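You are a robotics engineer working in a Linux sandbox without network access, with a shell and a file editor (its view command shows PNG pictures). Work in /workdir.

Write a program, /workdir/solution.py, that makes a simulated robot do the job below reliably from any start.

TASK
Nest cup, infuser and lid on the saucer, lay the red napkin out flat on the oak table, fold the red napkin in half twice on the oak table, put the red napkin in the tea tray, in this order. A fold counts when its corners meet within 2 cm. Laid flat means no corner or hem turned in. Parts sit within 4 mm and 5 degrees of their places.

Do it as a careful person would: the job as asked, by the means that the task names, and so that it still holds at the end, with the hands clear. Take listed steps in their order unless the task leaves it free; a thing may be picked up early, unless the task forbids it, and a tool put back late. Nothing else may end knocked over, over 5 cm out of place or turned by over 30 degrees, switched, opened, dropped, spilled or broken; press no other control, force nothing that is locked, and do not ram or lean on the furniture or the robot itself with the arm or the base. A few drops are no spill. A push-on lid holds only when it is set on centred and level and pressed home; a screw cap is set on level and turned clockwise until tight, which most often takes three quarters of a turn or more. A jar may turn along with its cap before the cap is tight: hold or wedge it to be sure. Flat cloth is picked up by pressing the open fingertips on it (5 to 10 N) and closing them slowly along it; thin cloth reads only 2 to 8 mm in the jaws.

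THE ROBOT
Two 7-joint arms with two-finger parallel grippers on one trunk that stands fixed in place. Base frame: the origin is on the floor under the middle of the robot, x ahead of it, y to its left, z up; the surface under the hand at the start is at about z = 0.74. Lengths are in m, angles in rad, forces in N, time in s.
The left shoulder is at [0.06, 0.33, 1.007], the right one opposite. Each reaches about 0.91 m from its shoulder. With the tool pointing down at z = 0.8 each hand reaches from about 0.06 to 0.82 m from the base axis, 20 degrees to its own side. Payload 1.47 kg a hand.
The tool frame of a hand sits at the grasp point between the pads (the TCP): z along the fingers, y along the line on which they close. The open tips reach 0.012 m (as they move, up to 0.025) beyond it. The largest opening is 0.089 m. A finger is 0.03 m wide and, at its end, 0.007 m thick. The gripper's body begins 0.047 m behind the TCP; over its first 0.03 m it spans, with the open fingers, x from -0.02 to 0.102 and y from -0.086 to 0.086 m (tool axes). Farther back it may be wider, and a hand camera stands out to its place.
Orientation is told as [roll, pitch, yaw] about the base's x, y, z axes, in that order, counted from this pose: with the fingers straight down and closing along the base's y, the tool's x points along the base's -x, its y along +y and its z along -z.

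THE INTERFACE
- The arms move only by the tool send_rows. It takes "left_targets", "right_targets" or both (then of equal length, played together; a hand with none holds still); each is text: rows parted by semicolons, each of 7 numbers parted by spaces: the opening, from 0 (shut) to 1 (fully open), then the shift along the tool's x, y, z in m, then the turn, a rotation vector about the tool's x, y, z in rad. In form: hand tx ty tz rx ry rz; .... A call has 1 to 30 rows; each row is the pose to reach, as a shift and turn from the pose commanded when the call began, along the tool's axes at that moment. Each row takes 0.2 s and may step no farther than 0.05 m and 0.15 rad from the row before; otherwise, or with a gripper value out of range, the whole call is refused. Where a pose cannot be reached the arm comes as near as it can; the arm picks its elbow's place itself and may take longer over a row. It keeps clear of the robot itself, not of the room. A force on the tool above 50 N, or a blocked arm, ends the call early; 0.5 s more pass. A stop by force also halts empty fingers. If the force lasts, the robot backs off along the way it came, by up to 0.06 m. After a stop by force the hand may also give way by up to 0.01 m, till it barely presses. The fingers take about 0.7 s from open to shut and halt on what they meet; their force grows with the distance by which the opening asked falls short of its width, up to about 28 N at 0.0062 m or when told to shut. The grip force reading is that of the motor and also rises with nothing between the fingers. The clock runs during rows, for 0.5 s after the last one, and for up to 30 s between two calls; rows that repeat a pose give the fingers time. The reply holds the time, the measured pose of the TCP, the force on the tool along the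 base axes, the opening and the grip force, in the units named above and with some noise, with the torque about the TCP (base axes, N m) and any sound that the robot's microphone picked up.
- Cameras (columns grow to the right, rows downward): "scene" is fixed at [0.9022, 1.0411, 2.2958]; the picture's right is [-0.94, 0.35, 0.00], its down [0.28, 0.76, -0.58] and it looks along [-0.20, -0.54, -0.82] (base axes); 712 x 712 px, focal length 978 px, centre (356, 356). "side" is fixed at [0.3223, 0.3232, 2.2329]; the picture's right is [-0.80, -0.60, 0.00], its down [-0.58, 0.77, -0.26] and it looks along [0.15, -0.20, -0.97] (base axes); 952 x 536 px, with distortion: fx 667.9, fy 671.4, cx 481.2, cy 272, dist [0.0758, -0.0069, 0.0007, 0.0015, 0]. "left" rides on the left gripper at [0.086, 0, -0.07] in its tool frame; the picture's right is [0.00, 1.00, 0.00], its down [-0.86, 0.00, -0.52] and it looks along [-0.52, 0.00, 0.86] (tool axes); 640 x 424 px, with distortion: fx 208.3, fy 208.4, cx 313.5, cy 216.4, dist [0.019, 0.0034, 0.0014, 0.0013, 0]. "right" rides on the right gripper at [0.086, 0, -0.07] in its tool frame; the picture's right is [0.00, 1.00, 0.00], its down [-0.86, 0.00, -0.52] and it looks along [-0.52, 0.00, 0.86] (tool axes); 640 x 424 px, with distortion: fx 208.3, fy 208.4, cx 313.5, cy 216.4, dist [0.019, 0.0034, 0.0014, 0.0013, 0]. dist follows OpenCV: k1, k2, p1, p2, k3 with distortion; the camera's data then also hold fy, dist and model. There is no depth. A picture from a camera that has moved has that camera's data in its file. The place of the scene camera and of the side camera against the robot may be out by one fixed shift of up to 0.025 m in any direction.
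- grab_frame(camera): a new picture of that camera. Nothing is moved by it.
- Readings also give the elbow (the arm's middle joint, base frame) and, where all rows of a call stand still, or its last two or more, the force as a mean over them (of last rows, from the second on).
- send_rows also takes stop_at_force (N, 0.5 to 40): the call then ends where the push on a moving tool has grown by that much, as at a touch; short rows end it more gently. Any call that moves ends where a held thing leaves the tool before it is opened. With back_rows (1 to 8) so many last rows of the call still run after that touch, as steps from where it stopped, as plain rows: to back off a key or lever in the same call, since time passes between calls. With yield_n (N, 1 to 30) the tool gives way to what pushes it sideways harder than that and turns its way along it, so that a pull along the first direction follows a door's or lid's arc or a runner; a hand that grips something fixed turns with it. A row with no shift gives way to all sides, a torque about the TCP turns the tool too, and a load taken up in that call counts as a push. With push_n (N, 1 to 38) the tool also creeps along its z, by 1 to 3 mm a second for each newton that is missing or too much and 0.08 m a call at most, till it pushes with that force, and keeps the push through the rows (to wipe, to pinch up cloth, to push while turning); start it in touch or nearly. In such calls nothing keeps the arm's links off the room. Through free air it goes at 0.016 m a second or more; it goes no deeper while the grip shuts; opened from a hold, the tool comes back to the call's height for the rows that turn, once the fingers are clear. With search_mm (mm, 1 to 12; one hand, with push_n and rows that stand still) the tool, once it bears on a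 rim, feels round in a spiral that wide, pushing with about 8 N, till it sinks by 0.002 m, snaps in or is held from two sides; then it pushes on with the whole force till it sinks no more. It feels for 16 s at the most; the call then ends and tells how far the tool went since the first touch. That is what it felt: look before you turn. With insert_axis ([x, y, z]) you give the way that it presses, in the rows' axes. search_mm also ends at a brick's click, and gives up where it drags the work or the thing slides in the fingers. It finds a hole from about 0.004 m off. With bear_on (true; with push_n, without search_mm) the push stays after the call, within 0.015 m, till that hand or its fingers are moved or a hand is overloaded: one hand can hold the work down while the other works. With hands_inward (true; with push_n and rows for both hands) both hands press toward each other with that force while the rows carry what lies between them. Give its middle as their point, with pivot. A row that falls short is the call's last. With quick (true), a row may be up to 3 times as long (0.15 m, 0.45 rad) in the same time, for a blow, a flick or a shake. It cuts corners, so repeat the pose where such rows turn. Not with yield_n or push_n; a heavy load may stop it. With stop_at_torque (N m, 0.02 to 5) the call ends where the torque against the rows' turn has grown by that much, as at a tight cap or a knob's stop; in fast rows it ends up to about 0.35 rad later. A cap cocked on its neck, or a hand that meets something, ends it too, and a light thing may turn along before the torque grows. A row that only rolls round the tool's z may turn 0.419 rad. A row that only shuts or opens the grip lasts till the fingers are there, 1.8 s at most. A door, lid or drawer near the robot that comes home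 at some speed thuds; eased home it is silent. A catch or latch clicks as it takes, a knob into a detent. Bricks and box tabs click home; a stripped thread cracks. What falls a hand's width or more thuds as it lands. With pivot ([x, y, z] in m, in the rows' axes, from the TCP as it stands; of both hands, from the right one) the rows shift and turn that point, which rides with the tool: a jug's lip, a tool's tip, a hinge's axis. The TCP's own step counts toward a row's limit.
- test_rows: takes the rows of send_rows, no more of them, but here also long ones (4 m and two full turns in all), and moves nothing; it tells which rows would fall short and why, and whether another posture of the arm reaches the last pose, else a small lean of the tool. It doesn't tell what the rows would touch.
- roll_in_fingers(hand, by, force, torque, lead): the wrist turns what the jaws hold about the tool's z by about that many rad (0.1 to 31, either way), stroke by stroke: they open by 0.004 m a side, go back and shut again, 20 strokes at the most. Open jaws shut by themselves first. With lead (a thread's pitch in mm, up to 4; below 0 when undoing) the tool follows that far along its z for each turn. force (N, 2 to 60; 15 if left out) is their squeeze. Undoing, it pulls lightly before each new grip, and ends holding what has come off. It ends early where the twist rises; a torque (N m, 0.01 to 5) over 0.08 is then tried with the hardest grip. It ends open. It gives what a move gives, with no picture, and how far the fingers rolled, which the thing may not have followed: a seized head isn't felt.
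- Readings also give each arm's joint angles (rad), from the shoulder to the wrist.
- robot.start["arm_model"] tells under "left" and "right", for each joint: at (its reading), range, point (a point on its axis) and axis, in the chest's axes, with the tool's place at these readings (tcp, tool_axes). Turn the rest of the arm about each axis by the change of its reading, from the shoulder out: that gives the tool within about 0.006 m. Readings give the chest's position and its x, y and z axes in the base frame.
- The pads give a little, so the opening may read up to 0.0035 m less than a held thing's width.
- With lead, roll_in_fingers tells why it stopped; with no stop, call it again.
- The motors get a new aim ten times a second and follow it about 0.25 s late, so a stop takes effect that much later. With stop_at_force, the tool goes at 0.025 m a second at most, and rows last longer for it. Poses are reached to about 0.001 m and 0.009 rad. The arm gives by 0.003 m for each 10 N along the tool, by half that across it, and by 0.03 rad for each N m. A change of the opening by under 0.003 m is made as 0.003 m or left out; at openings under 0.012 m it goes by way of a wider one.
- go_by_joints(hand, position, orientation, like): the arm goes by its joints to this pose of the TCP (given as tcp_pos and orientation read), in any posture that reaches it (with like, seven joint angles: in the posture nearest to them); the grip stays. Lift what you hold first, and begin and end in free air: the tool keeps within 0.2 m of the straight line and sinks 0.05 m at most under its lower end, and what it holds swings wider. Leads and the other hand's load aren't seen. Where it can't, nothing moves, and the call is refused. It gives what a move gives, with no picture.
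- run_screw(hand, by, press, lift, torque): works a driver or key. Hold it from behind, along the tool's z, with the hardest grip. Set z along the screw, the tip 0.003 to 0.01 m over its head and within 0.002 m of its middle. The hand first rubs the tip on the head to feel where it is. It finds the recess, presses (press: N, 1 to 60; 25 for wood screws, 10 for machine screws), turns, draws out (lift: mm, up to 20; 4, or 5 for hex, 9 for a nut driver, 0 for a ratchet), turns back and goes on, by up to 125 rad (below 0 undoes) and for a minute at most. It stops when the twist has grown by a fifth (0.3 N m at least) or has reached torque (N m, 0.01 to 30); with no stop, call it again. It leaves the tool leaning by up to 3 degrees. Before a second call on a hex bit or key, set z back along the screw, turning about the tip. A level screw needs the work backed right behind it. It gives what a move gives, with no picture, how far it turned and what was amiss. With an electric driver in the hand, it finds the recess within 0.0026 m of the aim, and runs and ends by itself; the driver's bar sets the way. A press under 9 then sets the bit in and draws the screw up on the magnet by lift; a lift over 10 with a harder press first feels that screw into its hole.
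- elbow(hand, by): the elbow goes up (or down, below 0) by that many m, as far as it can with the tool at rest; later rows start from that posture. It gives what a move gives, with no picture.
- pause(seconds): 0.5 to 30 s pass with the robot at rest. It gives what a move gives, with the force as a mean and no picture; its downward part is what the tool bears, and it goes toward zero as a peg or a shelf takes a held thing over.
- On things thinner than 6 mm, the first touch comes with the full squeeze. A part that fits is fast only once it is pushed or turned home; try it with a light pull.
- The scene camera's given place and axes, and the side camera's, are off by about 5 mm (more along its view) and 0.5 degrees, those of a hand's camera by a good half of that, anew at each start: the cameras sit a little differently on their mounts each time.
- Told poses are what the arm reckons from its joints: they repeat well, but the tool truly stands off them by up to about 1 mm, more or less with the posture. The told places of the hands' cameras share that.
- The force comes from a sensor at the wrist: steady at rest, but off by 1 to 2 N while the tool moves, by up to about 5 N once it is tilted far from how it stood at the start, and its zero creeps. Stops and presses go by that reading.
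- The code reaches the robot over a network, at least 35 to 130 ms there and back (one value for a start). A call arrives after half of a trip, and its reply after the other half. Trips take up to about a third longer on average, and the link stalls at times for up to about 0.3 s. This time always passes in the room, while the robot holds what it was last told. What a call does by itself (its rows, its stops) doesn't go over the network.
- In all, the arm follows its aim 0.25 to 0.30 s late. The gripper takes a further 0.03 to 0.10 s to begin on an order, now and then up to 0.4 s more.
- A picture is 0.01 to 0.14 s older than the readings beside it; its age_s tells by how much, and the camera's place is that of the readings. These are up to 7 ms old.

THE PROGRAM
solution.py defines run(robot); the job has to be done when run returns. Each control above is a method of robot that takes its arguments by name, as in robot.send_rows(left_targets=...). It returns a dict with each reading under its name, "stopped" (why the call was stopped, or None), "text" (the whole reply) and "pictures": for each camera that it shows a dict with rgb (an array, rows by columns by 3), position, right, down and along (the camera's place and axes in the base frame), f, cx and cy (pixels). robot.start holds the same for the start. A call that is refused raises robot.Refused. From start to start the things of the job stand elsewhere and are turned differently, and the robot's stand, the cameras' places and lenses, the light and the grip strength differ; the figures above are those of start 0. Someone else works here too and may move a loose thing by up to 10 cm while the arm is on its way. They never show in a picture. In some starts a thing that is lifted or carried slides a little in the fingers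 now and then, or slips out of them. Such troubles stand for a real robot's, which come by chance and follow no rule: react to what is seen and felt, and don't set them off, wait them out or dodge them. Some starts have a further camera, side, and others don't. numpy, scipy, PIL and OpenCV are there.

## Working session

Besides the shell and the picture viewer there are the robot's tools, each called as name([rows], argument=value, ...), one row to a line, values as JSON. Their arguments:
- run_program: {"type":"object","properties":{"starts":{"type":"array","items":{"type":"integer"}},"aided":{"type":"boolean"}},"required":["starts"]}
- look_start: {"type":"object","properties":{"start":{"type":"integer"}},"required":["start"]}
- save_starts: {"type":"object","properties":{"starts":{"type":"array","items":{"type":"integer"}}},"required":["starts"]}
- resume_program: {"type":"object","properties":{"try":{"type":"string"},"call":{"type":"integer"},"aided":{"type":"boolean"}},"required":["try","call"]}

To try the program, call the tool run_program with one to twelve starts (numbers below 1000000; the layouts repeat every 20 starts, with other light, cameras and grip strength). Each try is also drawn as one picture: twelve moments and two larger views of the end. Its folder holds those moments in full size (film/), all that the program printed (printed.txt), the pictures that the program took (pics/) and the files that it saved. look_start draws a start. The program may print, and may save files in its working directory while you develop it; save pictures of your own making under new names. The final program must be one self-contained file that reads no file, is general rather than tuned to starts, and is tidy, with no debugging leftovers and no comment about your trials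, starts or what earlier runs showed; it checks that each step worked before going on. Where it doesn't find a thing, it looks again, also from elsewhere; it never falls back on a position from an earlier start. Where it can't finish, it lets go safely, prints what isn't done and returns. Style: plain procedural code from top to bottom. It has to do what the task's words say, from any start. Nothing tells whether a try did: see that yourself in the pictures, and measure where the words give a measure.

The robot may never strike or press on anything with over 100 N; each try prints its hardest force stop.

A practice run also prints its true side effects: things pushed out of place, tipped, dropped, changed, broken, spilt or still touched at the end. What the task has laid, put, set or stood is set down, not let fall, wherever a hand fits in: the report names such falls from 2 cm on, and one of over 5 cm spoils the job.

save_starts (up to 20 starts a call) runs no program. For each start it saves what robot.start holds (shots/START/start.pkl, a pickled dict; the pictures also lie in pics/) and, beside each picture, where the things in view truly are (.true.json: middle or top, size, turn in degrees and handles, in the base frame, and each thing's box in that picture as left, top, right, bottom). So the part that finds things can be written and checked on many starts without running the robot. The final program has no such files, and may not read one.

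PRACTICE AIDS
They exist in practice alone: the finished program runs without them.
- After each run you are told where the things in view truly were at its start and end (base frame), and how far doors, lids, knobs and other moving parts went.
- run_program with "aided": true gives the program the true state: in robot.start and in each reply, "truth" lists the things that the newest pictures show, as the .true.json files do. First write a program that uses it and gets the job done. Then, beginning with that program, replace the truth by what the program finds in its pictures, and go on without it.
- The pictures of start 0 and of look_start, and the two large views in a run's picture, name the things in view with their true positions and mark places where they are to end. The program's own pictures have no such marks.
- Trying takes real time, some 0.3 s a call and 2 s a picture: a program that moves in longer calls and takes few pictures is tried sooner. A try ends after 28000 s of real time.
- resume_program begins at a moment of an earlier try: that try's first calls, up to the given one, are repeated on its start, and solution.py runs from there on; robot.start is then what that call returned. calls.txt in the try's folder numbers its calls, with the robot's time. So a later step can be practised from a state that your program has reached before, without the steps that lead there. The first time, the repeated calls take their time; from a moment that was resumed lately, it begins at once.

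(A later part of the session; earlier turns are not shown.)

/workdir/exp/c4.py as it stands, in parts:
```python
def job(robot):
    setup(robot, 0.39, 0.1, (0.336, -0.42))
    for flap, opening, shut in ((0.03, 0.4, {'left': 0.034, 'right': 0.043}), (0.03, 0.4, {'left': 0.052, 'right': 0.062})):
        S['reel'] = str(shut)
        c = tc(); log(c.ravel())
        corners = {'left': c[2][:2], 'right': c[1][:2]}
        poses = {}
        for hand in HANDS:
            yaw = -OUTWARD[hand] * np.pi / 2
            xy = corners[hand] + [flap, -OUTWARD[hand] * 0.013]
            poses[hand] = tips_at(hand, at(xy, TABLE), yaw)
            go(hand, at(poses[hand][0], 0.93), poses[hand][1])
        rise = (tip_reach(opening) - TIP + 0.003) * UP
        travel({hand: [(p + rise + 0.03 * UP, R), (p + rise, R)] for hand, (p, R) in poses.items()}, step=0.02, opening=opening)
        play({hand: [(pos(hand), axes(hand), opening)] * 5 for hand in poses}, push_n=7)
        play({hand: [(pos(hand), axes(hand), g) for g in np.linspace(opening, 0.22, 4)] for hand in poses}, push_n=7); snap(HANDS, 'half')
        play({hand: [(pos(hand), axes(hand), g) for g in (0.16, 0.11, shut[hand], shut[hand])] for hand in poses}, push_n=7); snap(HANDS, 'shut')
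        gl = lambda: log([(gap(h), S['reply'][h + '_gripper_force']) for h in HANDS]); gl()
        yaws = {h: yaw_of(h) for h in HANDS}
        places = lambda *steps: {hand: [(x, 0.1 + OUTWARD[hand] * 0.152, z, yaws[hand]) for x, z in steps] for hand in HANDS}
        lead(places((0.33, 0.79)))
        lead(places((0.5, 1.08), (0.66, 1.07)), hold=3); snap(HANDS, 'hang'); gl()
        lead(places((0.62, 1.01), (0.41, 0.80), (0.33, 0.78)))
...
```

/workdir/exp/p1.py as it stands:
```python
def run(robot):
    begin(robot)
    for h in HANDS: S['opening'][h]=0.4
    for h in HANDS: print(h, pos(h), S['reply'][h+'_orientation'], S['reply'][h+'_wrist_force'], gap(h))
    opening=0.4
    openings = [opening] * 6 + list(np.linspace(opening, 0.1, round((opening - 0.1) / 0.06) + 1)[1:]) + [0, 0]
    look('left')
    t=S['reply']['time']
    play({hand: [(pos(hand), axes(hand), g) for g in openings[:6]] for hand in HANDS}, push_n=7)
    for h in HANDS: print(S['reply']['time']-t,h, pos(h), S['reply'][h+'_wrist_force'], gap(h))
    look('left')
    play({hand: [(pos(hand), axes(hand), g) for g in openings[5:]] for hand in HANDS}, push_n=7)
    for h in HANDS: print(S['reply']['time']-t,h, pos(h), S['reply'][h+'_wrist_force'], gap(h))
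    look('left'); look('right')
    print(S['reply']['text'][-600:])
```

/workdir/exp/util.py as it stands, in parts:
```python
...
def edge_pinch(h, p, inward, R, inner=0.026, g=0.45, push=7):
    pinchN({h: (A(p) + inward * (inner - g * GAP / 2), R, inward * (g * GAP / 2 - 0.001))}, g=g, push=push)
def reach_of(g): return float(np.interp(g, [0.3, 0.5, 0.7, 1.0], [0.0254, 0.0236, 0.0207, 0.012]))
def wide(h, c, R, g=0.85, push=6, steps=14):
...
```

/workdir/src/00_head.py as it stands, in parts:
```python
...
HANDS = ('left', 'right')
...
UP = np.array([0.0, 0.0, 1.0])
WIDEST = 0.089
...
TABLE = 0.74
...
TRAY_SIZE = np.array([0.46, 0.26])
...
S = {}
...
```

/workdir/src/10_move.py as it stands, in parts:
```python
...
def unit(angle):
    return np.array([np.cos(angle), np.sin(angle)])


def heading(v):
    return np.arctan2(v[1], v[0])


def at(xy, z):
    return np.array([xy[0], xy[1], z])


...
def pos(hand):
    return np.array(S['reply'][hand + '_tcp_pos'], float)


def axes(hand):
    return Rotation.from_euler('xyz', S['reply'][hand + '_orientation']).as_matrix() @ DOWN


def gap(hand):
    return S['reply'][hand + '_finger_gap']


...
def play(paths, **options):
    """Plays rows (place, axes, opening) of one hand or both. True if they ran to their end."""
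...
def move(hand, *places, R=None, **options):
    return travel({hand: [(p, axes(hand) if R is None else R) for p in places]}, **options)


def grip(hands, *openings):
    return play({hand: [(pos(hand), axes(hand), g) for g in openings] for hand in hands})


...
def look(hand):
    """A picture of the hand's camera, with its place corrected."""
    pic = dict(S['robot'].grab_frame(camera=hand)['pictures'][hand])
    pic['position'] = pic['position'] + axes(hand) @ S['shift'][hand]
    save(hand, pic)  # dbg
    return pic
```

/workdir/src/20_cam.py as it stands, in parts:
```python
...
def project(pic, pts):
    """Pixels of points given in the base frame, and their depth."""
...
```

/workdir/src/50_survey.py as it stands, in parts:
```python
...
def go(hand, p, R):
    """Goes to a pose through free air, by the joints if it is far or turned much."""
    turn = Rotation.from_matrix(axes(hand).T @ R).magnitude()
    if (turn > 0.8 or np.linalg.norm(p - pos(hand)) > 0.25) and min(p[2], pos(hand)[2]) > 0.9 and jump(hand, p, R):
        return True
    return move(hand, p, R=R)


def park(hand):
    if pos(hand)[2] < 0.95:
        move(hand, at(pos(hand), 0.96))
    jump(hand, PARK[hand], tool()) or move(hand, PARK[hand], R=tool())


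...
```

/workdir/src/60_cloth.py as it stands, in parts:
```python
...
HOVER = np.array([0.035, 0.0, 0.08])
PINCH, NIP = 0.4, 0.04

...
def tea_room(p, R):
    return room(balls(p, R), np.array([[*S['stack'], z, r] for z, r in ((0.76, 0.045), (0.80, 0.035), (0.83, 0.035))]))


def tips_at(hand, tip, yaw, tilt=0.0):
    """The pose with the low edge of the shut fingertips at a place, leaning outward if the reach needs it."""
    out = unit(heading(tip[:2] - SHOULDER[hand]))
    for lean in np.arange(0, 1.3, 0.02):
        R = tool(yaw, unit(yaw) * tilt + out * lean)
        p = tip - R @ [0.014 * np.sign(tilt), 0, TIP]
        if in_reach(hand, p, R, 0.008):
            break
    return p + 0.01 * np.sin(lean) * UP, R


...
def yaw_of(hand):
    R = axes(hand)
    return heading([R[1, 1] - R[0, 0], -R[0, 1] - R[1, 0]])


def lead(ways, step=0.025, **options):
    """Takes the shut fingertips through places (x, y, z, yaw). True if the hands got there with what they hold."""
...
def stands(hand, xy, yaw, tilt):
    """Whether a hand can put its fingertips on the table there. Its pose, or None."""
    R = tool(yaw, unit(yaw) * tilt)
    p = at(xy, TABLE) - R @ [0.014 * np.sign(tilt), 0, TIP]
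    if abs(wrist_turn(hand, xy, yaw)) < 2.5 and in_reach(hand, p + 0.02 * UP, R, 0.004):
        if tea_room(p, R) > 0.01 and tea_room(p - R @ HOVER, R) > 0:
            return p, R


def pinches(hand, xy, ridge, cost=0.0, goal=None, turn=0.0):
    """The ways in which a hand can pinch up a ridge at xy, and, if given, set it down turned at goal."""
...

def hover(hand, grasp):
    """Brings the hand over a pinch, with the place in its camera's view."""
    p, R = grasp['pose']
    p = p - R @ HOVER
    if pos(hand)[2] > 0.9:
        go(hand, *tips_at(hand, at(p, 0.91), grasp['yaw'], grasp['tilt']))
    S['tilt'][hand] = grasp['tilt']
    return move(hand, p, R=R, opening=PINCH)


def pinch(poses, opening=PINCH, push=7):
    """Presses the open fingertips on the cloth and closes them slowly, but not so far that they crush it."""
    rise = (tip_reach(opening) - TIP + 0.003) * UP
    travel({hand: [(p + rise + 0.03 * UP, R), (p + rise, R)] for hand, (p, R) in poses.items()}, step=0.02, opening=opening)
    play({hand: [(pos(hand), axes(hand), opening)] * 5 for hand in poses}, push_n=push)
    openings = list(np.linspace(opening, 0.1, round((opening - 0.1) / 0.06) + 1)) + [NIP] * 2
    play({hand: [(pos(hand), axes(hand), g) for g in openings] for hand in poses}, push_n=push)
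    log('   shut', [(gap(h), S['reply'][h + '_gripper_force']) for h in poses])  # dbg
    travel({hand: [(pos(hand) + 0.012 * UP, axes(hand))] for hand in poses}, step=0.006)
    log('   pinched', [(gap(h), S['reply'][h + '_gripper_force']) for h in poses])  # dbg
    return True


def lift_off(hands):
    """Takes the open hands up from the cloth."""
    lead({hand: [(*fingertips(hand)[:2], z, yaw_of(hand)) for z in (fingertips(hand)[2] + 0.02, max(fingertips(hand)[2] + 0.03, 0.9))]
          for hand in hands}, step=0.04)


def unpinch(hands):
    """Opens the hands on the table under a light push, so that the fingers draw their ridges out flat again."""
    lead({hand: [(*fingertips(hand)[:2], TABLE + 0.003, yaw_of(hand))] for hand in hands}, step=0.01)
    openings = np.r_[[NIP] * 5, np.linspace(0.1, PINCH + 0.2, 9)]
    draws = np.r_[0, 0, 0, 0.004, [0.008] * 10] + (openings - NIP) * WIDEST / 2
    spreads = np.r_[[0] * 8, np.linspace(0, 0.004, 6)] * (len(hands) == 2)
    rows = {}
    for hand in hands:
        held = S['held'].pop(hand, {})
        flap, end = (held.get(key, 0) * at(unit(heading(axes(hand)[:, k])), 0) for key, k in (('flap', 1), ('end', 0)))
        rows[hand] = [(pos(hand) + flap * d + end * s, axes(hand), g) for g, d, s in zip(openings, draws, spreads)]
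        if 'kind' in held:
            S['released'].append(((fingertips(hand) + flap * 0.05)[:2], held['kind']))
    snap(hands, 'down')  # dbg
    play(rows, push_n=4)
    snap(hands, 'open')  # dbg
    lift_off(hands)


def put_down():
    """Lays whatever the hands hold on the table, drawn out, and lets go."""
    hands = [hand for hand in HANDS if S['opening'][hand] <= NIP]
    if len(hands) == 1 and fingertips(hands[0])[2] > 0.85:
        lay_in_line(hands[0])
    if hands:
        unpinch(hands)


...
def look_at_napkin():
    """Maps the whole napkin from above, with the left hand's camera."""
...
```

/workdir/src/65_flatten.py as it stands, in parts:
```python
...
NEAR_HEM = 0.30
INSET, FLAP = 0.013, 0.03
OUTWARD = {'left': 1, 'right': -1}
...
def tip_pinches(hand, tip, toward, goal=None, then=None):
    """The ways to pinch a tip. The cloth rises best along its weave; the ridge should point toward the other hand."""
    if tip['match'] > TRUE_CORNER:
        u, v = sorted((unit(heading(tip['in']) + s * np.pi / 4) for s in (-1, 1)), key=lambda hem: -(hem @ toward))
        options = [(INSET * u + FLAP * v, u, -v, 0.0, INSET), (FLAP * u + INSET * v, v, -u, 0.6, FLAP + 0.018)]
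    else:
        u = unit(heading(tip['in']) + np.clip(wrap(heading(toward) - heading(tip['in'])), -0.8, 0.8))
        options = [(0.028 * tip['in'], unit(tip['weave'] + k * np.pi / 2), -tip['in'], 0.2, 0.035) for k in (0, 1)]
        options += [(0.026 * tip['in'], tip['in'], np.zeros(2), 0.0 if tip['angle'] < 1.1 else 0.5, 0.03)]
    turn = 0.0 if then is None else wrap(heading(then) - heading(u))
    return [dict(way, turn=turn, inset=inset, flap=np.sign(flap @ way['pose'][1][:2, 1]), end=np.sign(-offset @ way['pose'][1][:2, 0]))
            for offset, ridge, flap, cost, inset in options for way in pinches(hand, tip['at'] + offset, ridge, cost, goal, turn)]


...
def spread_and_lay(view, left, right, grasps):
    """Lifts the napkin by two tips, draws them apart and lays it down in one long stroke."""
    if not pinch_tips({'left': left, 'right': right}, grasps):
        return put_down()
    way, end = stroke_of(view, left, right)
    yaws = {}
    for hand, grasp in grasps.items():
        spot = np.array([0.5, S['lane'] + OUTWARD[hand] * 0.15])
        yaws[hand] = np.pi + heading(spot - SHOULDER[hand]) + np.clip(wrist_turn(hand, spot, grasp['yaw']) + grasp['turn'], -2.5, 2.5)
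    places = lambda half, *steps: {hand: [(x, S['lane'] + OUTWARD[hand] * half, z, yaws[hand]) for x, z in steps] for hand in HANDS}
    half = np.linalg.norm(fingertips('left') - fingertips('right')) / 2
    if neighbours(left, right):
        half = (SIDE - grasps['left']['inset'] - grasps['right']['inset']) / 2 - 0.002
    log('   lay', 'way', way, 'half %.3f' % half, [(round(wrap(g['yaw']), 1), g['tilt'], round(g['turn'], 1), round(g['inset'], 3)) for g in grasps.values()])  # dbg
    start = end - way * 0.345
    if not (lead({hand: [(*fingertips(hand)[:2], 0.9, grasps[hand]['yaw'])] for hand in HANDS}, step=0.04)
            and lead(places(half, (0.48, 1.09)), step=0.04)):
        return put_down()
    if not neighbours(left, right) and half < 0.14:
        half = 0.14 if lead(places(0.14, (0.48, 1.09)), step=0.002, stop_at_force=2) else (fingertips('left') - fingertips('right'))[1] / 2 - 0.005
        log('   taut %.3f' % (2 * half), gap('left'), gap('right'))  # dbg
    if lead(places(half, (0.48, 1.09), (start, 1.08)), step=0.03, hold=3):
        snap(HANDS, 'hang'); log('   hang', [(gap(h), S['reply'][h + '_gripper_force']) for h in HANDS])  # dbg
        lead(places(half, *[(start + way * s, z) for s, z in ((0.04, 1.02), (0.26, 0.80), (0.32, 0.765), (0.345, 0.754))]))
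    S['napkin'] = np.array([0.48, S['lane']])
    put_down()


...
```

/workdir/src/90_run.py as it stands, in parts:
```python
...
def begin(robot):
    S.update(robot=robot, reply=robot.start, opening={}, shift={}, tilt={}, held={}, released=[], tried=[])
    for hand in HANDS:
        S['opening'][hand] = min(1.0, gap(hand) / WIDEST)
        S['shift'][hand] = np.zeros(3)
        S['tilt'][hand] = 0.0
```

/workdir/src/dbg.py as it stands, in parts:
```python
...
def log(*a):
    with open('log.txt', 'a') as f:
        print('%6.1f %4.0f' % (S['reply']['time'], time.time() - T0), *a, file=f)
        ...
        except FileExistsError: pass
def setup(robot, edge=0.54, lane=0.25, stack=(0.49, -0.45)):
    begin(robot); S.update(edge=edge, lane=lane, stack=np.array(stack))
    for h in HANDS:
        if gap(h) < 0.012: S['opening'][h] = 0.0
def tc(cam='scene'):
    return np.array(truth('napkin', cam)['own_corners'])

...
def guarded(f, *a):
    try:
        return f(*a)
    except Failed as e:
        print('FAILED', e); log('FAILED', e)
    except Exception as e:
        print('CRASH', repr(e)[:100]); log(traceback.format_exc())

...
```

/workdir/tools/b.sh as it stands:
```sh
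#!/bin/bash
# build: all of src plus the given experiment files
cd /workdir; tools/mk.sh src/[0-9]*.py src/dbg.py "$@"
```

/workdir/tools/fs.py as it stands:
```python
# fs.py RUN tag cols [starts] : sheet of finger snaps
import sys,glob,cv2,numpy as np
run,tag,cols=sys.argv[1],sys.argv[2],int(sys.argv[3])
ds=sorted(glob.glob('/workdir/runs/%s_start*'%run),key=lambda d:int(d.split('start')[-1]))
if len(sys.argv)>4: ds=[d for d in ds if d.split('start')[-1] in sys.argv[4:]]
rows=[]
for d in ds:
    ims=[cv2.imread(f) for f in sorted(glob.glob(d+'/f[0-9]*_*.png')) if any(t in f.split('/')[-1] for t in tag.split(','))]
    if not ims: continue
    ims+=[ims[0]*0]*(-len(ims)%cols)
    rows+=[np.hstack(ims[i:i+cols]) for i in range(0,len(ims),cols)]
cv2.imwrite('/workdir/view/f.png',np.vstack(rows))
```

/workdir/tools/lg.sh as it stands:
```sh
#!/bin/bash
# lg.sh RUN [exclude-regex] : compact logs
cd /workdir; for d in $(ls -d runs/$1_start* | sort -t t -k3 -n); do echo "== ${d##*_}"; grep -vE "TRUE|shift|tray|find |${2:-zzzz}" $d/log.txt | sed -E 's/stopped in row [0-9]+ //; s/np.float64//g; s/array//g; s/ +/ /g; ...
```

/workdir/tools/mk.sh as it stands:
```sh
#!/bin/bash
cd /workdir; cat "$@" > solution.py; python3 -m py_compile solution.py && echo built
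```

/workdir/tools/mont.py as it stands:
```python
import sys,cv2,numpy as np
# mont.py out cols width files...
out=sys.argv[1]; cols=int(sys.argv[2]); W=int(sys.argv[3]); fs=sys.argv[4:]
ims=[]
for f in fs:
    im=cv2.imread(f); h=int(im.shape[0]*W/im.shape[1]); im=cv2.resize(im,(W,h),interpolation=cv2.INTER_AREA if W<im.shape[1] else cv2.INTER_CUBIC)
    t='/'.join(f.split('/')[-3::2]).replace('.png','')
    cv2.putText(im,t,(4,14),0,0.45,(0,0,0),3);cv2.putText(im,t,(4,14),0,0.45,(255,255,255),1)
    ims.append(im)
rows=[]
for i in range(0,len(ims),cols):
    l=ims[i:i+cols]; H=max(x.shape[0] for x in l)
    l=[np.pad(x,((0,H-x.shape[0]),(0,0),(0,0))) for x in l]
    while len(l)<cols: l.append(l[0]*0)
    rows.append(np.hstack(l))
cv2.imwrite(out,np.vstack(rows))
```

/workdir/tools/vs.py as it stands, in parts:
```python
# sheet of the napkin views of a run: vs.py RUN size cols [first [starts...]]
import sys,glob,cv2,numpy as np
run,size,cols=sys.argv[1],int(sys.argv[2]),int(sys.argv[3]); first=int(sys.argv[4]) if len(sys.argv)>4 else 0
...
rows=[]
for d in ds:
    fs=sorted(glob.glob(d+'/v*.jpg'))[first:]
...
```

```bash
cd /workdir && tools/lg.sh 053 "lane|close look|taut|shut|lay way" 100 | sed -E 's/^ ?([0-9]+)\.[0-9] [0-9]+/\1/; s/0\.00//g' | cut -c1-90; python3 tools/vs.py 053 220 7; python3 tools/fs.py 053 open 12
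```

```text
== start0
30 drag [0.5932, 0.5209], 0.9, 0 [0.6825, 0.2855], 0.52, 0
41 pinched [23, 3.0]
56 flat? [0.3207 0.2491 0.3288 0.311 ] area 0.0949 out -0.0247 0.0214 [0.9, 0.95, 0.91, 0.
56 pair [0.7245, 0.3154], 0.91, 2 [0.6756, 0.0711], 0.95, 1
73 pinched [28, 0.8, 23, 5.0]
83 hang [28, 0.5, 23, 4.9]
102 flat? [0.3022 0.3332 0.2798 0.3274] area 0.1000 out -57 0.0204 [0.93, 0.67, 0.86, 0.6
102 pair [0.6135, 0.3701], 0.86, 2 [0.625 , 0.0675], 0.44, 1
120 stop: left hand: the held thing left the tool; the comman {'left': [0.5814, 0.3606, 0.
120 pinched [39, 0.0, 23, 11.5]
129 hang [39, 0.1, 23, 11.4]
148 pair [0.594, 0.09 ], 0.3, 1 [ 0.327, -3], 0.8, 2
166 pinched [23, 11.0, 23, 9.6]
174 hang [28, 10.9, 23, 9.6]
193 pair [0.6259, 0.3831], 0.33, 2 [0.6455, 0.0677], 0.87, 2
211 pinched [23, 9.2, 23, 8.7]
218 hang [23, 10.2, 23, 9.0]
238 pair [0.335 , 0.3327], 0.65, 3 [0.3353, 0.0689], 0.7, 2
256 pinched [23, 1.3, 39, 0.2]
268 hang [23, 1.7, 39, 0.0]
== start2
26 pair [0.545 , 0.2706], 0.95, 3 [0.714 , 0.1166], 0.94, 0
48 pinched [27, 0.5, 24, 6.0]
52 stop: right hand: the held thing left the tool; the comma {'left': [0.5317, 0.2522, 1.0
71 pair [0.749 , 0.2231], 0.96, 1 [0.478 , 0.1026], 0.71, 0
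87 pinched [24, 2.4, 36, 0.3]
99 hang [24, 2.1, 36, 0.5]
118 pair [0.3405, 0.2706], 0.87, 2 [0.6415, 0.2491], 0.82, 1
135 pinched [36, 2.9, 33, 2.1]
143 hang [33, 1.7, 27, 1.1]
162 pair [ 0.2755, -0.0355], 0.89, 0 [ 0.6012, -0.0894], 0.91, 1
178 pinched [36, 0.0, 27, 0.8]
186 hang [36, 0.2, 27, 1.3]
206 pair [ 0.324 , -0.0669], 0.61, 1 [ 0.6053, -0.1506], 0.5, 1
220 pinched [24, 2.0, 36, 2.2]
228 stop: left hand: the force on the tool changed by as much {'left': [0.4806, 0.2386, 1.
232 hang [24, 1.9, 36, 1.2]
251 pair [0.6165, 0.1657], 0.94, 0 [ 0.4971, -0.1263], 0.97, 3
266 pinched [27, 0.3, 24, 3.1]
273 hang [27, 0.9, 24, 3.3]
== start4
26 drag [0.5672, 0.5194], 0.81, 3 [0.6647, 0.2652], 0.94, 0
45 pinched [2, 15.1]
61 flat? [0.3234 0.3126 0.213 0.3266] area 0.0863 out -0.0687 0.0276 [0.89, 0.95, 0.89, 0.
61 pair [0.4411, 0.4422], 0.94, 3 [0.3333, 0.1339], 0.89, 0
83 pinched [24, 8.1, 41, 0.0]
84 stop: right hand: the held thing left the tool; the comma {'left': [0.4611, 0.4134, 0.9
98 pair [0.662 , 0.4049], 0.95, 2 [0.559 , 0.0947], 0.95, 1
114 pinched [24, 7.3, 24, 8.3]
121 hang [24, 8.3, 24, 8.7]
139 flat? [0.2993 0.3419 0.2742 0.3331] area 0.1000 out -76 0.0211 [0.93, 0.79, 0.82, 0.7
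139 pair [0.6149, 0.4203], 0.82, 2 [0.6077, 0.0784], 0.79, 1
155 stop: left hand: the held thing left the tool; the comman {'left': [0.5848, 0.3892, 0.
155 pinched [53, 0.0, 41, 0.1]
164 hang [27, 0.0, 41, 0.1]
182 flat? [0.2919 0.3285 0.2866 0.335 ] area 0.0985 out -76 0.0163 [0.95, 0.8, 0.79, 0.9]
182 pair [0.323 , 0.1111], 0.95, 0 [0.613 , 0.0782], 0.8, 1
197 pinched [24, 10.6, 32, 6.8]
203 stop: left hand: the held thing left the tool; the comman {'left': [0.5678, 0.3979, 1.
224 pair [0.491 , 0.1975], 0.6, 3 [ 0.6028, -31], 0.65, 3
239 pinched [27, 3.8, 36, 0.1]
240 stop: right hand: the held thing left the tool; the comma {'left': [0.5123, 0.1851, 0.
== start7
23 drag [0.4705, 0.4515], 0.91, 0 [0.6206, 0.3403], 0.65, 0
35 pinched [23, 0.0]
49 drag [0.4686, 0.4519], 0.92, 0 [0.6195, 0.3303], 0.68, 0
61 pinched [4, 0.0]
74 drag [0.4696, 0.4509], 0.87, 0 [0.6022, 0.3143], 0.68, 3
87 pinched [2, 1.5]
100 pair [0.669 , 0.3073], 0.98, 1 [0.3783, 0.1893], 0.53, 3
116 pinched [23, 5.8, 29, 6.1]
126 hang [23, 5.7, 29, 5.7]
144 pair [0.3082, 0.4925], 0.97, 2 [0.3299, 0.1584], 0.63, 0
166 pinched [2, 25.7, 23, 5.7]
168 stop: left hand: the held thing left the tool; the comman {'left': [0.3386, 0.4806, 0.
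184 pair [0.5428, 0.4465], 0.95, 1 [0.5499, 0.1118], 0.95, 0
200 pinched [23, 6.8, 43, 0.0]
201 stop: right hand: the held thing left the tool; the comma {'left': [0.5135, 0.4301, 0.
== start10
27 pair [0.6175, 0.4242], 0.8, 3 [0.627 , 0.2131], 0.29, 2
44 pinched [24, 6.9, 4, 2.1]
54 stop: right hand: the force on the tool changed by as mu {'left': [0.4808, 0.2535, 1.11
58 hang [24, 6.6, 35, 1.6]
76 pair [0.3966, 0.2738], 0.81, 3 [0.614, 0.145], 0.92, 2
94 pinched [48, 0.0, 24, 4.0]
96 stop: left hand: the held thing left the tool; the comman {'left': [0.3727, 0.2483, 0.9
103 stop: out of reach {'left': [0.3999, 0.262 , 0.7632], 'right': [0.6067, 0.1477, 0.7643
112 pair [0.4738, 0.3568], 0.71, 3 [0.6379, 0.1667], 0.44, 2
130 pinched [44, 0.1, 24, 6.6]
132 stop: left hand: the held thing left the tool; the comman {'left': [0.4744, 0.3312, 0.
147 pair [0.5226, 0.3723], 0.7, 0 [0.6445, 0.165 ], 0.32, 2
162 stop: left hand: the held thing left the tool; the comman {'left': [0.5232, 0.3442, 0.
162 pinched [24, 0.0, 0.0128, 21.0]
173 hang [24, 0.1, 0.0123, 20.4]
192 pair [0.2619, 0.1053], 0.29, 3 [ 0.5688, -0.0337], 0.2, 2
208 pinched [4, 0.1, 29, 20.8]
210 stop: right hand: the held thing left the tool; the comma {'left': [0.2487, 0.0676, 0.
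211 stop: right hand: the held thing left the tool; the comma {'left': [0.2485, 0.0674, 0.
222 drag [0.3057, 0.077 ], 0.61, 3
235 pinched [2, 19.8]
236 stop: left hand: the held thing left the tool; the comman {'left': [0.3198, 0.0526, 0.
== start16
28 drag [0.4948, 0.436 ], 0.95, 3 [0.696 , 0.2569], 0.56, 0
41 pinched [36, 0.1]
43 stop: left hand: the held thing left the tool; the comman {'left': [0.6548, 0.2749, 0.8
54 pair [0.4806, 0.3569], 0.96, 3 [0.677, 0.172], 0.67, 0
73 pinched [23, 7.1, 39, 0.2]
74 stop: right hand: the held thing left the tool; the comma {'left': [0.5146, 0.3582, 0.9
82 stop: out of reach {'left': [0.4862, 0.3463, 0.7648], 'right': [0.6841, 0.1915, 0.7674]
91 pair [0.4475, 0.3382], 0.96, 3 [0.6343, 0.1622], 0.89, 0
113 pinched [23, 7.1, 36, 0.2]
114 stop: right hand: the held thing left the tool; the comma {'left': [0.4813, 0.3462, 0.
130 pair [0.422 , 0.3212], 0.95, 3 [0.6614, 0.1566], 0.9, 0
149 pinched [21, 8.8, 21, 25.5]
151 stop: left hand: the held thing left the tool; the comman {'left': [0.4498, 0.3062, 0.
169 pair [0.7945, 0.3806], 0.96, 1 [0.6257, 0.0997], 0.93, 0
190 pinched [23, 7.7, 47, 0.3]
194 stop: right hand: the held thing left the tool; the comma {'left': [0.6399, 0.432 , 1.
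213 pair [0.625 , 0.5337], 0.45, 2 [0.5115, 0.2361], 0.96, 3
233 pinched [16, 0.6, 39, 0.8]
234 stop: left hand: the held thing left the tool; the comman {'left': [0.6046, 0.5028, 0.
```

View /workdir/view/m.png

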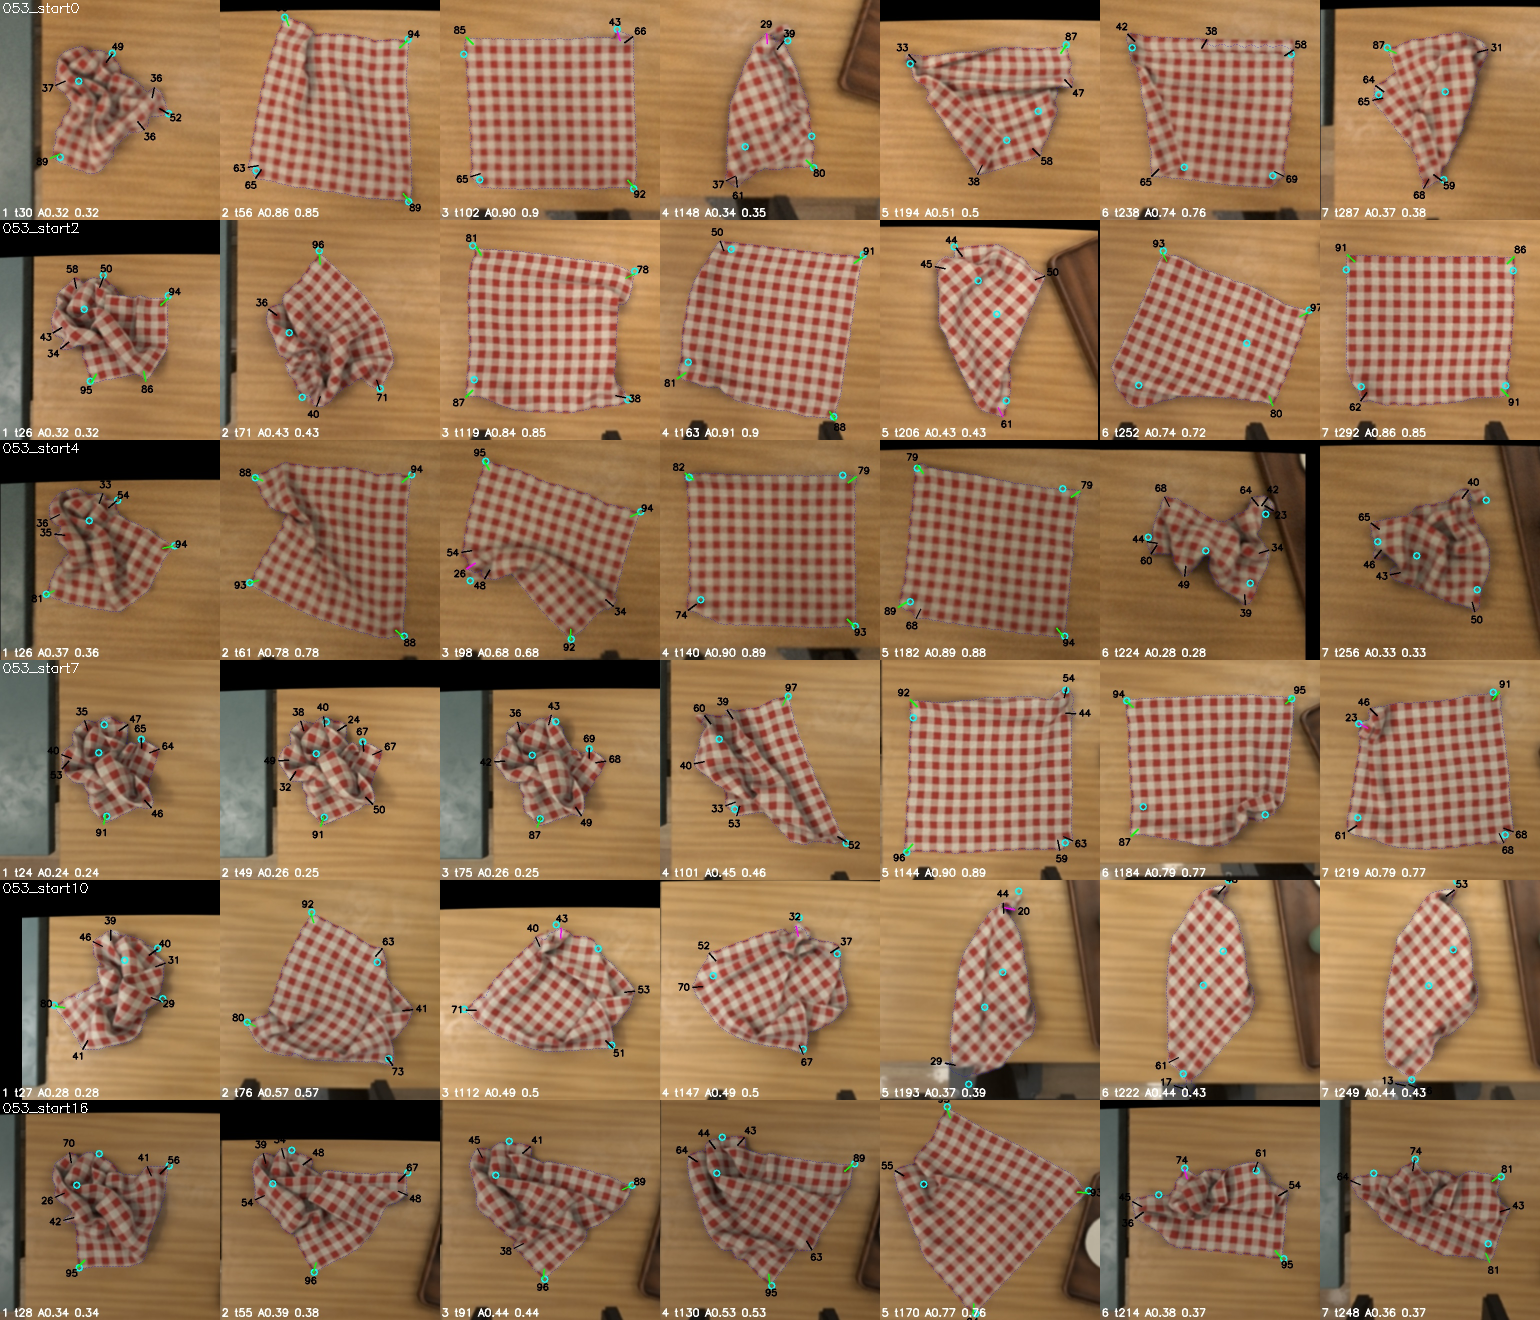

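View /workdir/view/f.png

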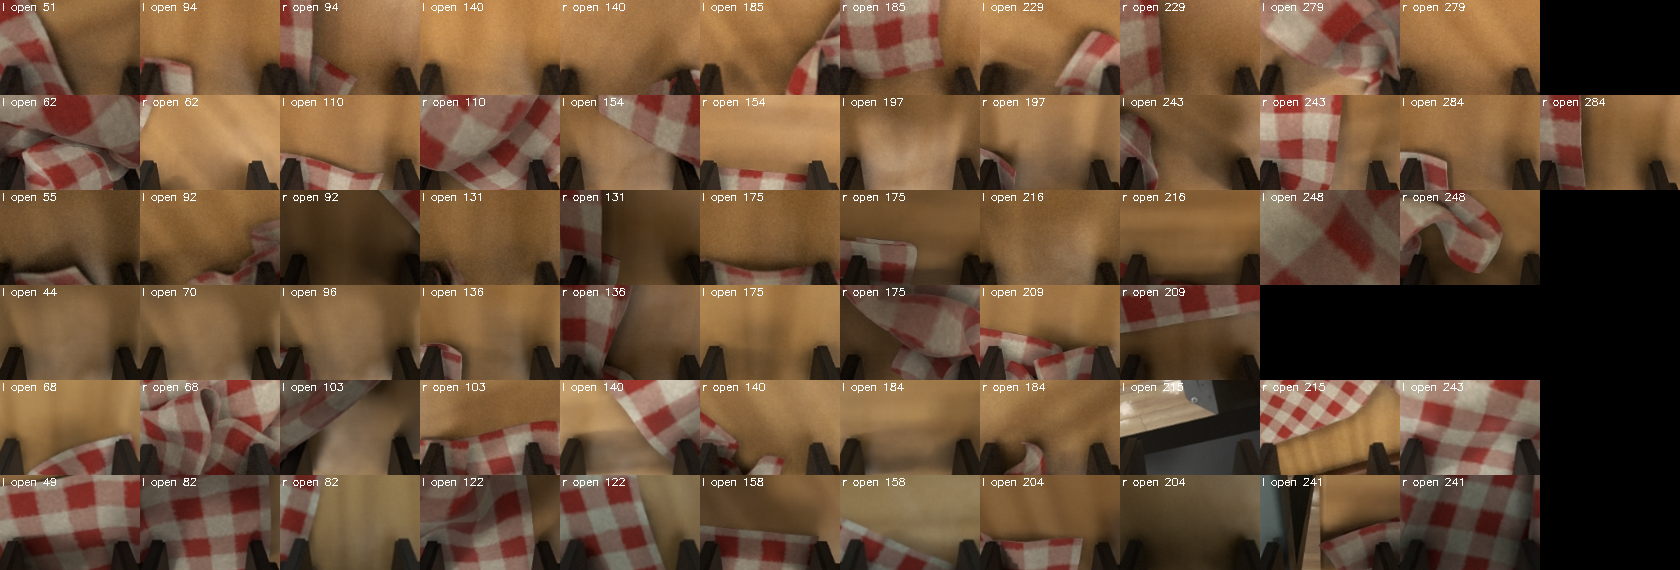

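```bash
cd /workdir && cat > exp/c5.py <<'E'
def side_look(hand, target, frm, name, half=70):
    d = (target - frm) / np.linalg.norm(target - frm)
    right = np.cross(d, UP); right /= np.linalg.norm(right); down = np.cross(d, right)
    cam = np.array([[0, 1, 0], [-0.86, 0, -0.52], [-0.52, 0, 0.86]]); cam /= np.linalg.norm(cam, axis=1)[:, None]
    R = np.array([right, down, d]).T @ cam
    U, _, Vt = np.linalg.svd(R); R = U @ Vt
    ok = move(hand, frm - R @ [0.086, 0, -0.07], R=R, opening=1.0, hold=3)
    pic = look(hand); uv = project(pic, target[None])[0][0].astype(int)
    im = pic['rgb'][max(uv[1] - half, 0):uv[1] + half, max(uv[0] - half, 0):uv[0] + half]
    cv2.imwrite(name + '.png', cv2.resize(im, (350, 350), interpolation=cv2.INTER_CUBIC)[:, :, ::-1])
def job(robot):
    setup(robot, 0.39, 0.1, (0.336, -0.42))
    c = tc(); log(c.ravel())
    global NIP
    NIP = 0.0
    p, R = tips_at('right', at(c[1][:2] + [0.03, 0.013], TABLE), -np.pi / 2)
    go('right', at(p, 0.93), R); pinch({'right': (p, R)})
    park('left')
    lead({'right': [(0.4, -0.05, 1.0, -np.pi / 2), (0.55, 0.0, 1.28, -np.pi / 2 - 0.5)]}, hold=10)
    c = tc(); log('hang', c.ravel())
    for k, off in enumerate(([-0.12, 0.06, 0.06], [-0.05, 0.13, 0.06], [0.06, 0.12, 0.06])):
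        side_look('left', c[3], c[3] + off, 'pk%d' % k)
    move('left', pos('left') + [0, 0.2, 0.1])
    p, R = pos('right'), axes('right')
    for d in ([0.07, 0, 0], [0, 0.07, 0], [0, 0, 0.06]):
        play({'right': [(p + np.array(d) * (-1) ** (k // 1), R, 0.0) for k in range(10)] + [(p, R, 0.0)] * 10}, quick=True)
        c = tc(); log('shaken', c.ravel(), gap('right'))
    side_look('left', c[3], c[3] + [-0.05, 0.13, 0.06], 'pk3')
def run(robot):
    guarded(job, robot)
E
tools/b.sh exp/c5.py
```

```text
built
```

resume_program(try="047_start2", call=140, aided=true)

```text
start 2: the program ran to its end; ended at 320 s after 25 calls; force stops 0; side effects: napkin is still touched; picture: runs/054_start2/film.png
truly, at the start (base frame, m): green cup middle [0.485, -0.415, 0.783], turned -157.0 degrees; steel infuser middle [0.441, -0.314, 0.777], turned -157.0 degrees; green lid middle [0.555, -0.325, 0.761], turned -157.0 degrees; red napkin middle [0.663, 0.242, 0.758], its own corners [[0.692, 0.284, 0.741], [0.76, 0.246, 0.742], [0.719, 0.116, 0.741], [0.548, 0.272, 0.745]], 32% lying open; oak table top [0.624, -0.235, 0.74], turned 90.0 degrees; tea tray top [0.481, -0.357, 0.746], turned 23.0 degrees; tea tray middle [0.481, -0.357, 0.751], turned 23.0 degrees; saucer middle [0.336, -0.42, 0.752], turned -157.0 degrees
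truly, at the end (base frame, m): green cup middle [0.485, -0.415, 0.783], turned -157.0 degrees; steel infuser middle [0.441, -0.314, 0.777], turned -157.0 degrees; green lid middle [0.555, -0.325, 0.761], turned -157.0 degrees; red napkin middle [0.574, 0.06, 1.095], its own corners [[0.537, 0.007, 1.013], [0.561, 0.035, 1.264], [0.592, 0.052, 1.011], [0.579, 0.094, 0.899]], 16% lying open; oak table top [0.624, -0.235, 0.74], turned 90.0 degrees; tea tray top [0.481, -0.357, 0.746], turned 23.0 degrees
```

```bash
cd /workdir && cat runs/054_start2/log.txt | cut -c1-150; python3 tools/mont.py view/m.png 4 350 runs/054_start2/pk?.png
```

```text
 278.8    1 [ 0.607 -0.077  0.749  0.274 -0.068  0.741  0.281  0.267  0.741  0.598  0.24   0.741]
 293.0   39    shut [(0.0021, 13.1)]
 294.3   43    pinched [(0.0021, 12.9)]
 305.0   78 hang [ 0.521 -0.026  1.011  0.543  0.001  1.264  0.575  0.015  1.01   0.571  0.057  0.898]
 309.0   91    stop: stopped in row 16 (left hand): the arm was blocked; the commanded pose {'left': array([0.5202, 0.0827, 0.8872])}
 310.1   95    stop: stopped in row 2 (left hand): the arm was blocked; the commanded pose  {'left': array([0.5211, 0.0813, 0.8883])}
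 311.4  100    stop: stopped in row 3 (left hand): the arm was blocked; the commanded pose  {'left': array([0.5264, 0.08  , 0.8915])}
 314.6  110    stop: out of reach {'right': array([ 0.5841, -0.0079,  1.3063])}
 314.6  111 shaken [ 0.555 -0.033  1.012  0.587 -0.001  1.261  0.608  0.009  1.007  0.62   0.055  0.897] 0.0021
 315.9  116    stop: out of reach {'right': array([0.5584, 0.0316, 1.3062])}
 315.9  117 shaken [0.512 0.018 1.015 0.563 0.038 1.261 0.574 0.052 1.006 0.563 0.126 0.898] 0.0021
 316.9  121    stop: out of reach {'right': array([0.5565, 0.0285, 1.3096])}
 316.9  122 shaken [0.525 0.001 1.017 0.561 0.035 1.265 0.575 0.049 1.01  0.563 0.103 0.9  ] 0.0021
 319.8  130    stop: stopped in row 7 (left hand): the arm was blocked; the commanded pose  {'left': array([0.5419, 0.1583, 0.903 ])}
```

View /workdir/view/m.png

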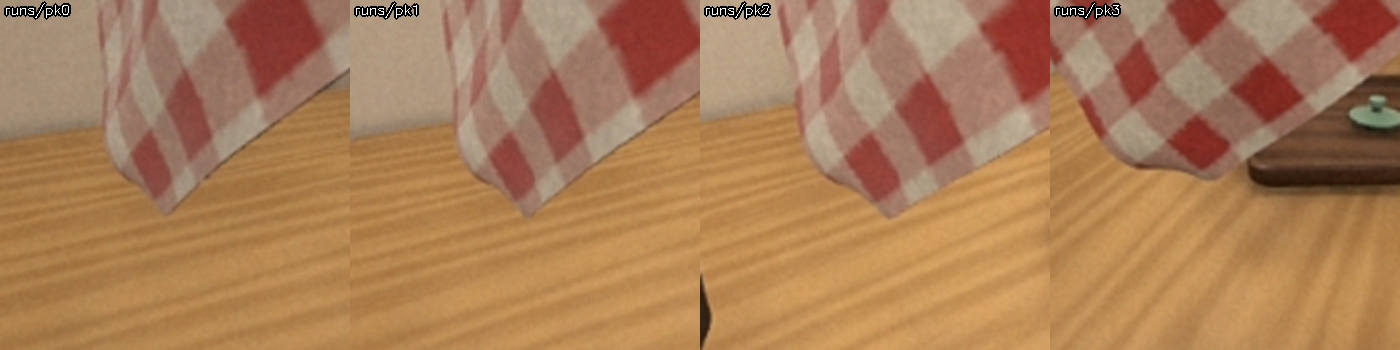

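```bash
cd /workdir && python3 - <<'E'
s=open('src/60_cloth.py').read()
s=s.replace("PINCH, NIP = 0.4, 0.04","PINCH = 0.4")
s=s.replace("def hover(hand","def holds(hand):\n    return gap(hand) > 0.001\n\n\ndef hover(hand")
s=s.replace("and closes them slowly, but not so far that they crush it.","and shuts them slowly. True if every hand holds cloth.")
s=s.replace("+ [NIP] * 2","+ [0, 0]").replace("    log('   shut', [(gap(h), S['reply'][h + '_gripper_force']) for h in poses])  # dbg\n","")
s=s.replace("""[(gap(h), S['reply'][h + '_gripper_force']) for h in poses])  # dbg
    return True
""","""[gap(h) for h in poses])  # dbg
    return all(holds(hand) for hand in poses)
""")
s=s.replace("np.r_[[NIP] * 5, np.linspace(0.1, PINCH + 0.2, 9)]","np.r_[[0] * 6, np.linspace(0.08, PINCH + 0.08, 8)]")
s=s.replace("np.r_[0, 0, 0, 0.004, [0.008] * 10] + (openings - NIP) * WIDEST / 2","np.r_[0, 0, 0, 0, 0.006, [0.012] * 9] + openings * WIDEST / 2")
s=s.replace("play(rows, push_n=4)","play(rows, push_n=6)")
s=s.replace('''    hands = [hand for hand in HANDS if S['opening'][hand] <= NIP]
''','''    for hand in HANDS:
        if S['opening'][hand] < 0.05 and not holds(hand):
            S['held'].pop(hand, None)
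            grip([hand], PINCH)
            lift_off([hand])
            park(hand)
    hands = [hand for hand in HANDS if S['opening'][hand] < 0.05]
''')
s=s.replace('''def tips_at(''','''def tray_room(xy):
    """How far a place is outside the tray's rim."""
    d = np.asarray(xy[:2]) - S['tray']
    over = np.abs([d @ S['tray way'], d @ S['tray way'][::-1] * [-1, 1]]) - TRAY_SIZE / 2
    return np.linalg.norm(np.maximum(over, 0)) + min(over.max(), 0)


def tips_at(''').replace("d @ S['tray way'][::-1] * [-1, 1]","d @ (S['tray way'][::-1] * [-1, 1])")
s=s.replace("if tea_room(p, R) > 0.01 and tea_room(p - R @ HOVER, R) > 0:","if tea_room(p, R) > 0.01 and tea_room(p - R @ HOVER, R) > 0 and abs(tray_room(xy) + 0.006) > 0.045:")
open('src/60_cloth.py','w').write(s)
s=open('src/65_flatten.py').read()
s=s.replace("INSET, FLAP = 0.013, 0.03","INSET, FLAP = 0.013, 0.034").replace("FLAP + 0.018","FLAP + 0.017")
s=s.replace("((0.04, 1.02), (0.26, 0.80), (0.32, 0.765), (0.345, 0.754))","((0.04, 1.02), (0.27, 0.80), (0.35, 0.776), (0.338, 0.745))").replace("start = end - way * 0.345","start = end - way * 0.34")
s=s.replace("    if lead(places(half, (0.48, 1.09), (start","    if all(holds(hand) for hand in HANDS) and lead(places(half, (0.48, 1.09), (start")
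s=s.replace("; log('   hang', [(gap(h), S['reply'][h + '_gripper_force']) for h in HANDS])","")
s=s.replace("/ 2 - 0.002\n","/ 2 - 0.001\n")
open('src/65_flatten.py','w').write(s)
s=open('src/dbg.py').read()
s=s.replace("begin(robot); S.update(edge=edge, lane=lane, stack=np.array(stack))","begin(robot); S.update(edge=edge, lane=lane, stack=np.array(stack), tray=np.array(tray[:2])); S['tray way'] = unit(np.radians(tray[2]))").replace("stack=(0.49, -0.45)):","stack=(0.49, -0.45), tray=(0.481, -0.357, 23)):")
open('src/dbg.py','w').write(s)
E
cat > exp/hem.py <<'E'
def grab_hem(cl, cr, inward, flap=0.034):
    """pinch two corners with the ridge along the hem between them"""
    u = unit(heading(cl - cr)); poses = {}
    for hand, c in (('left', cl), ('right', cr)):
        xy = c + flap * inward - OUTWARD[hand] * 0.013 * u
        g = min(pinches(hand, xy, u), key=lambda w: w['cost'])
        S['tilt'][hand] = g['tilt']; poses[hand] = g['pose']
        S['held'][hand] = dict(g, flap=np.sign(-inward @ g['pose'][1][:2, 1]), end=np.sign(OUTWARD[hand] * u @ g['pose'][1][:2, 0]))
        go(hand, at(g['pose'][0], 0.93), g['pose'][1])
    ok = pinch(poses)
    yaws = {h: yaw_of(h) for h in HANDS}
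    return lambda *steps: {hand: [(x, S['lane'] + OUTWARD[hand] * 0.1525, z, yaws[hand]) for x, z in steps] for hand in HANDS}
def lay(places, way, end, h=1.08):
    start = end - way * 0.34
    lead(places((0.48, h), (start, h)), step=0.03, hold=3)
    lead(places(*[(start + way * s, z) for s, z in ((0.04, h - 0.06), (0.27, 0.80), (0.35, 0.776), (0.338, 0.745))]))
def sides(c):
    return np.linalg.norm(c - np.roll(c, 1, 0), axis=1)
E
cat > exp/c6.py <<'E'
def job(robot):
    setup(robot, 0.39, 0.1, (0.336, -0.42))
    c = tc(); log(sides(c))
    places = grab_hem(c[2][:2], c[1][:2], np.array([1.0, 0]))
    lead(places((0.33, 0.9), (0.46, 1.13)), hold=5); log('hang', tc()[[0, 3]].ravel())
    P = {h: (pos(h), axes(h)) for h in HANDS}
    for name, seq in (('x', [(0.07, 0), (-0.07, 0)] * 5), ('x2', [(0.13, 0), (0.13, 0), (0, 0), (-0.13, 0), (-0.13, 0), (0, 0)] * 2), ('z', [(0, 0.07), (0, -0.07)] * 5), ('xz', [(0.05, 0.05), (-0.05, -0.05)] * 5)):
        play({h: [(P[h][0] + [x, 0, z], P[h][1], 0.0) for x, z in seq + [(0, 0)] * 10] for h in HANDS}, quick=True)
        log(name, tc()[[0, 3]].ravel(), gap('left'), gap('right'))
    lay(places, -1, 0.35); unpinch(HANDS); c = tc(); log(sides(c), c.ravel())
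    look_at_napkin()
def run(robot):
    guarded(job, robot)
E
tools/b.sh exp/hem.py exp/c6.py
```

```text
built
```

resume_program(try="047_start2", call=140, aided=true)

```text
start 2: the program ran to its end; ended at 351 s after 34 calls; force stops 0; side effects: none; picture: runs/055_start2/film.png
truly, at the start (base frame, m): green cup middle [0.485, -0.415, 0.783], turned -157.0 degrees; steel infuser middle [0.441, -0.314, 0.777], turned -157.0 degrees; green lid middle [0.555, -0.325, 0.761], turned -157.0 degrees; red napkin middle [0.663, 0.242, 0.758], its own corners [[0.692, 0.284, 0.741], [0.76, 0.246, 0.742], [0.719, 0.116, 0.741], [0.548, 0.272, 0.745]], 32% lying open; oak table top [0.624, -0.235, 0.74], turned 90.0 degrees; tea tray top [0.481, -0.357, 0.746], turned 23.0 degrees; tea tray middle [0.481, -0.357, 0.751], turned 23.0 degrees; saucer middle [0.336, -0.42, 0.752], turned -157.0 degrees
truly, at the end (base frame, m): green cup middle [0.485, -0.415, 0.783], turned -157.0 degrees; steel infuser middle [0.441, -0.314, 0.777], turned -157.0 degrees; green lid middle [0.555, -0.325, 0.761], turned -157.0 degrees; red napkin middle [0.426, 0.1, 0.742], its own corners [[0.593, -0.064, 0.745], [0.279, -0.068, 0.741], [0.283, 0.269, 0.741], [0.568, 0.252, 0.741]], 94% lying open; oak table top [0.624, -0.235, 0.74], turned 90.0 degrees; tea tray top [0.481, -0.357, 0.746], turned 23.0 degrees; tea tray middle [0.481, -0.357, 0.751], turned 23.0 degrees; saucer middle [0.336, -0.42, 0.752], turned -157.0 degrees
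```

```bash
cd /workdir && grep -v TRUE runs/055_start2/log.txt | cut -c1-170; python3 tools/mont.py view/m.png 3 300 runs/055_start2/v01.jpg runs/055_start2/f*_open.png
```

```text
 278.8    1 [0.3172 0.3332 0.3351 0.3181]
 294.3   34    pinched [0.0021, 0.0021]
 300.0   57 hang [ 0.483 -0.064  0.841  0.455  0.244  0.853]
 306.1   78 x [ 0.47  -0.064  0.841  0.454  0.245  0.854] 0.0021 0.0021
 308.6   87    stop: out of reach {'left': array([0.5879, 0.2519, 1.1548]), 'right': array([ 0.5803, -0.0528,  1.1549])}
 308.6   88 x2 [ 0.609 -0.064  0.843  0.593  0.243  0.853] 0.0021 0.0021
 317.0  120 z [ 0.476 -0.064  0.843  0.456  0.246  0.853] 0.0021 0.0021
 326.5  159 xz [ 0.459 -0.064  0.843  0.44   0.245  0.854] 0.0021 0.0024
 342.2  233 [0.317  0.3141 0.337  0.2855] [ 0.593 -0.064  0.745  0.279 -0.068  0.741  0.283  0.269  0.741  0.568  0.252  0.741]
```

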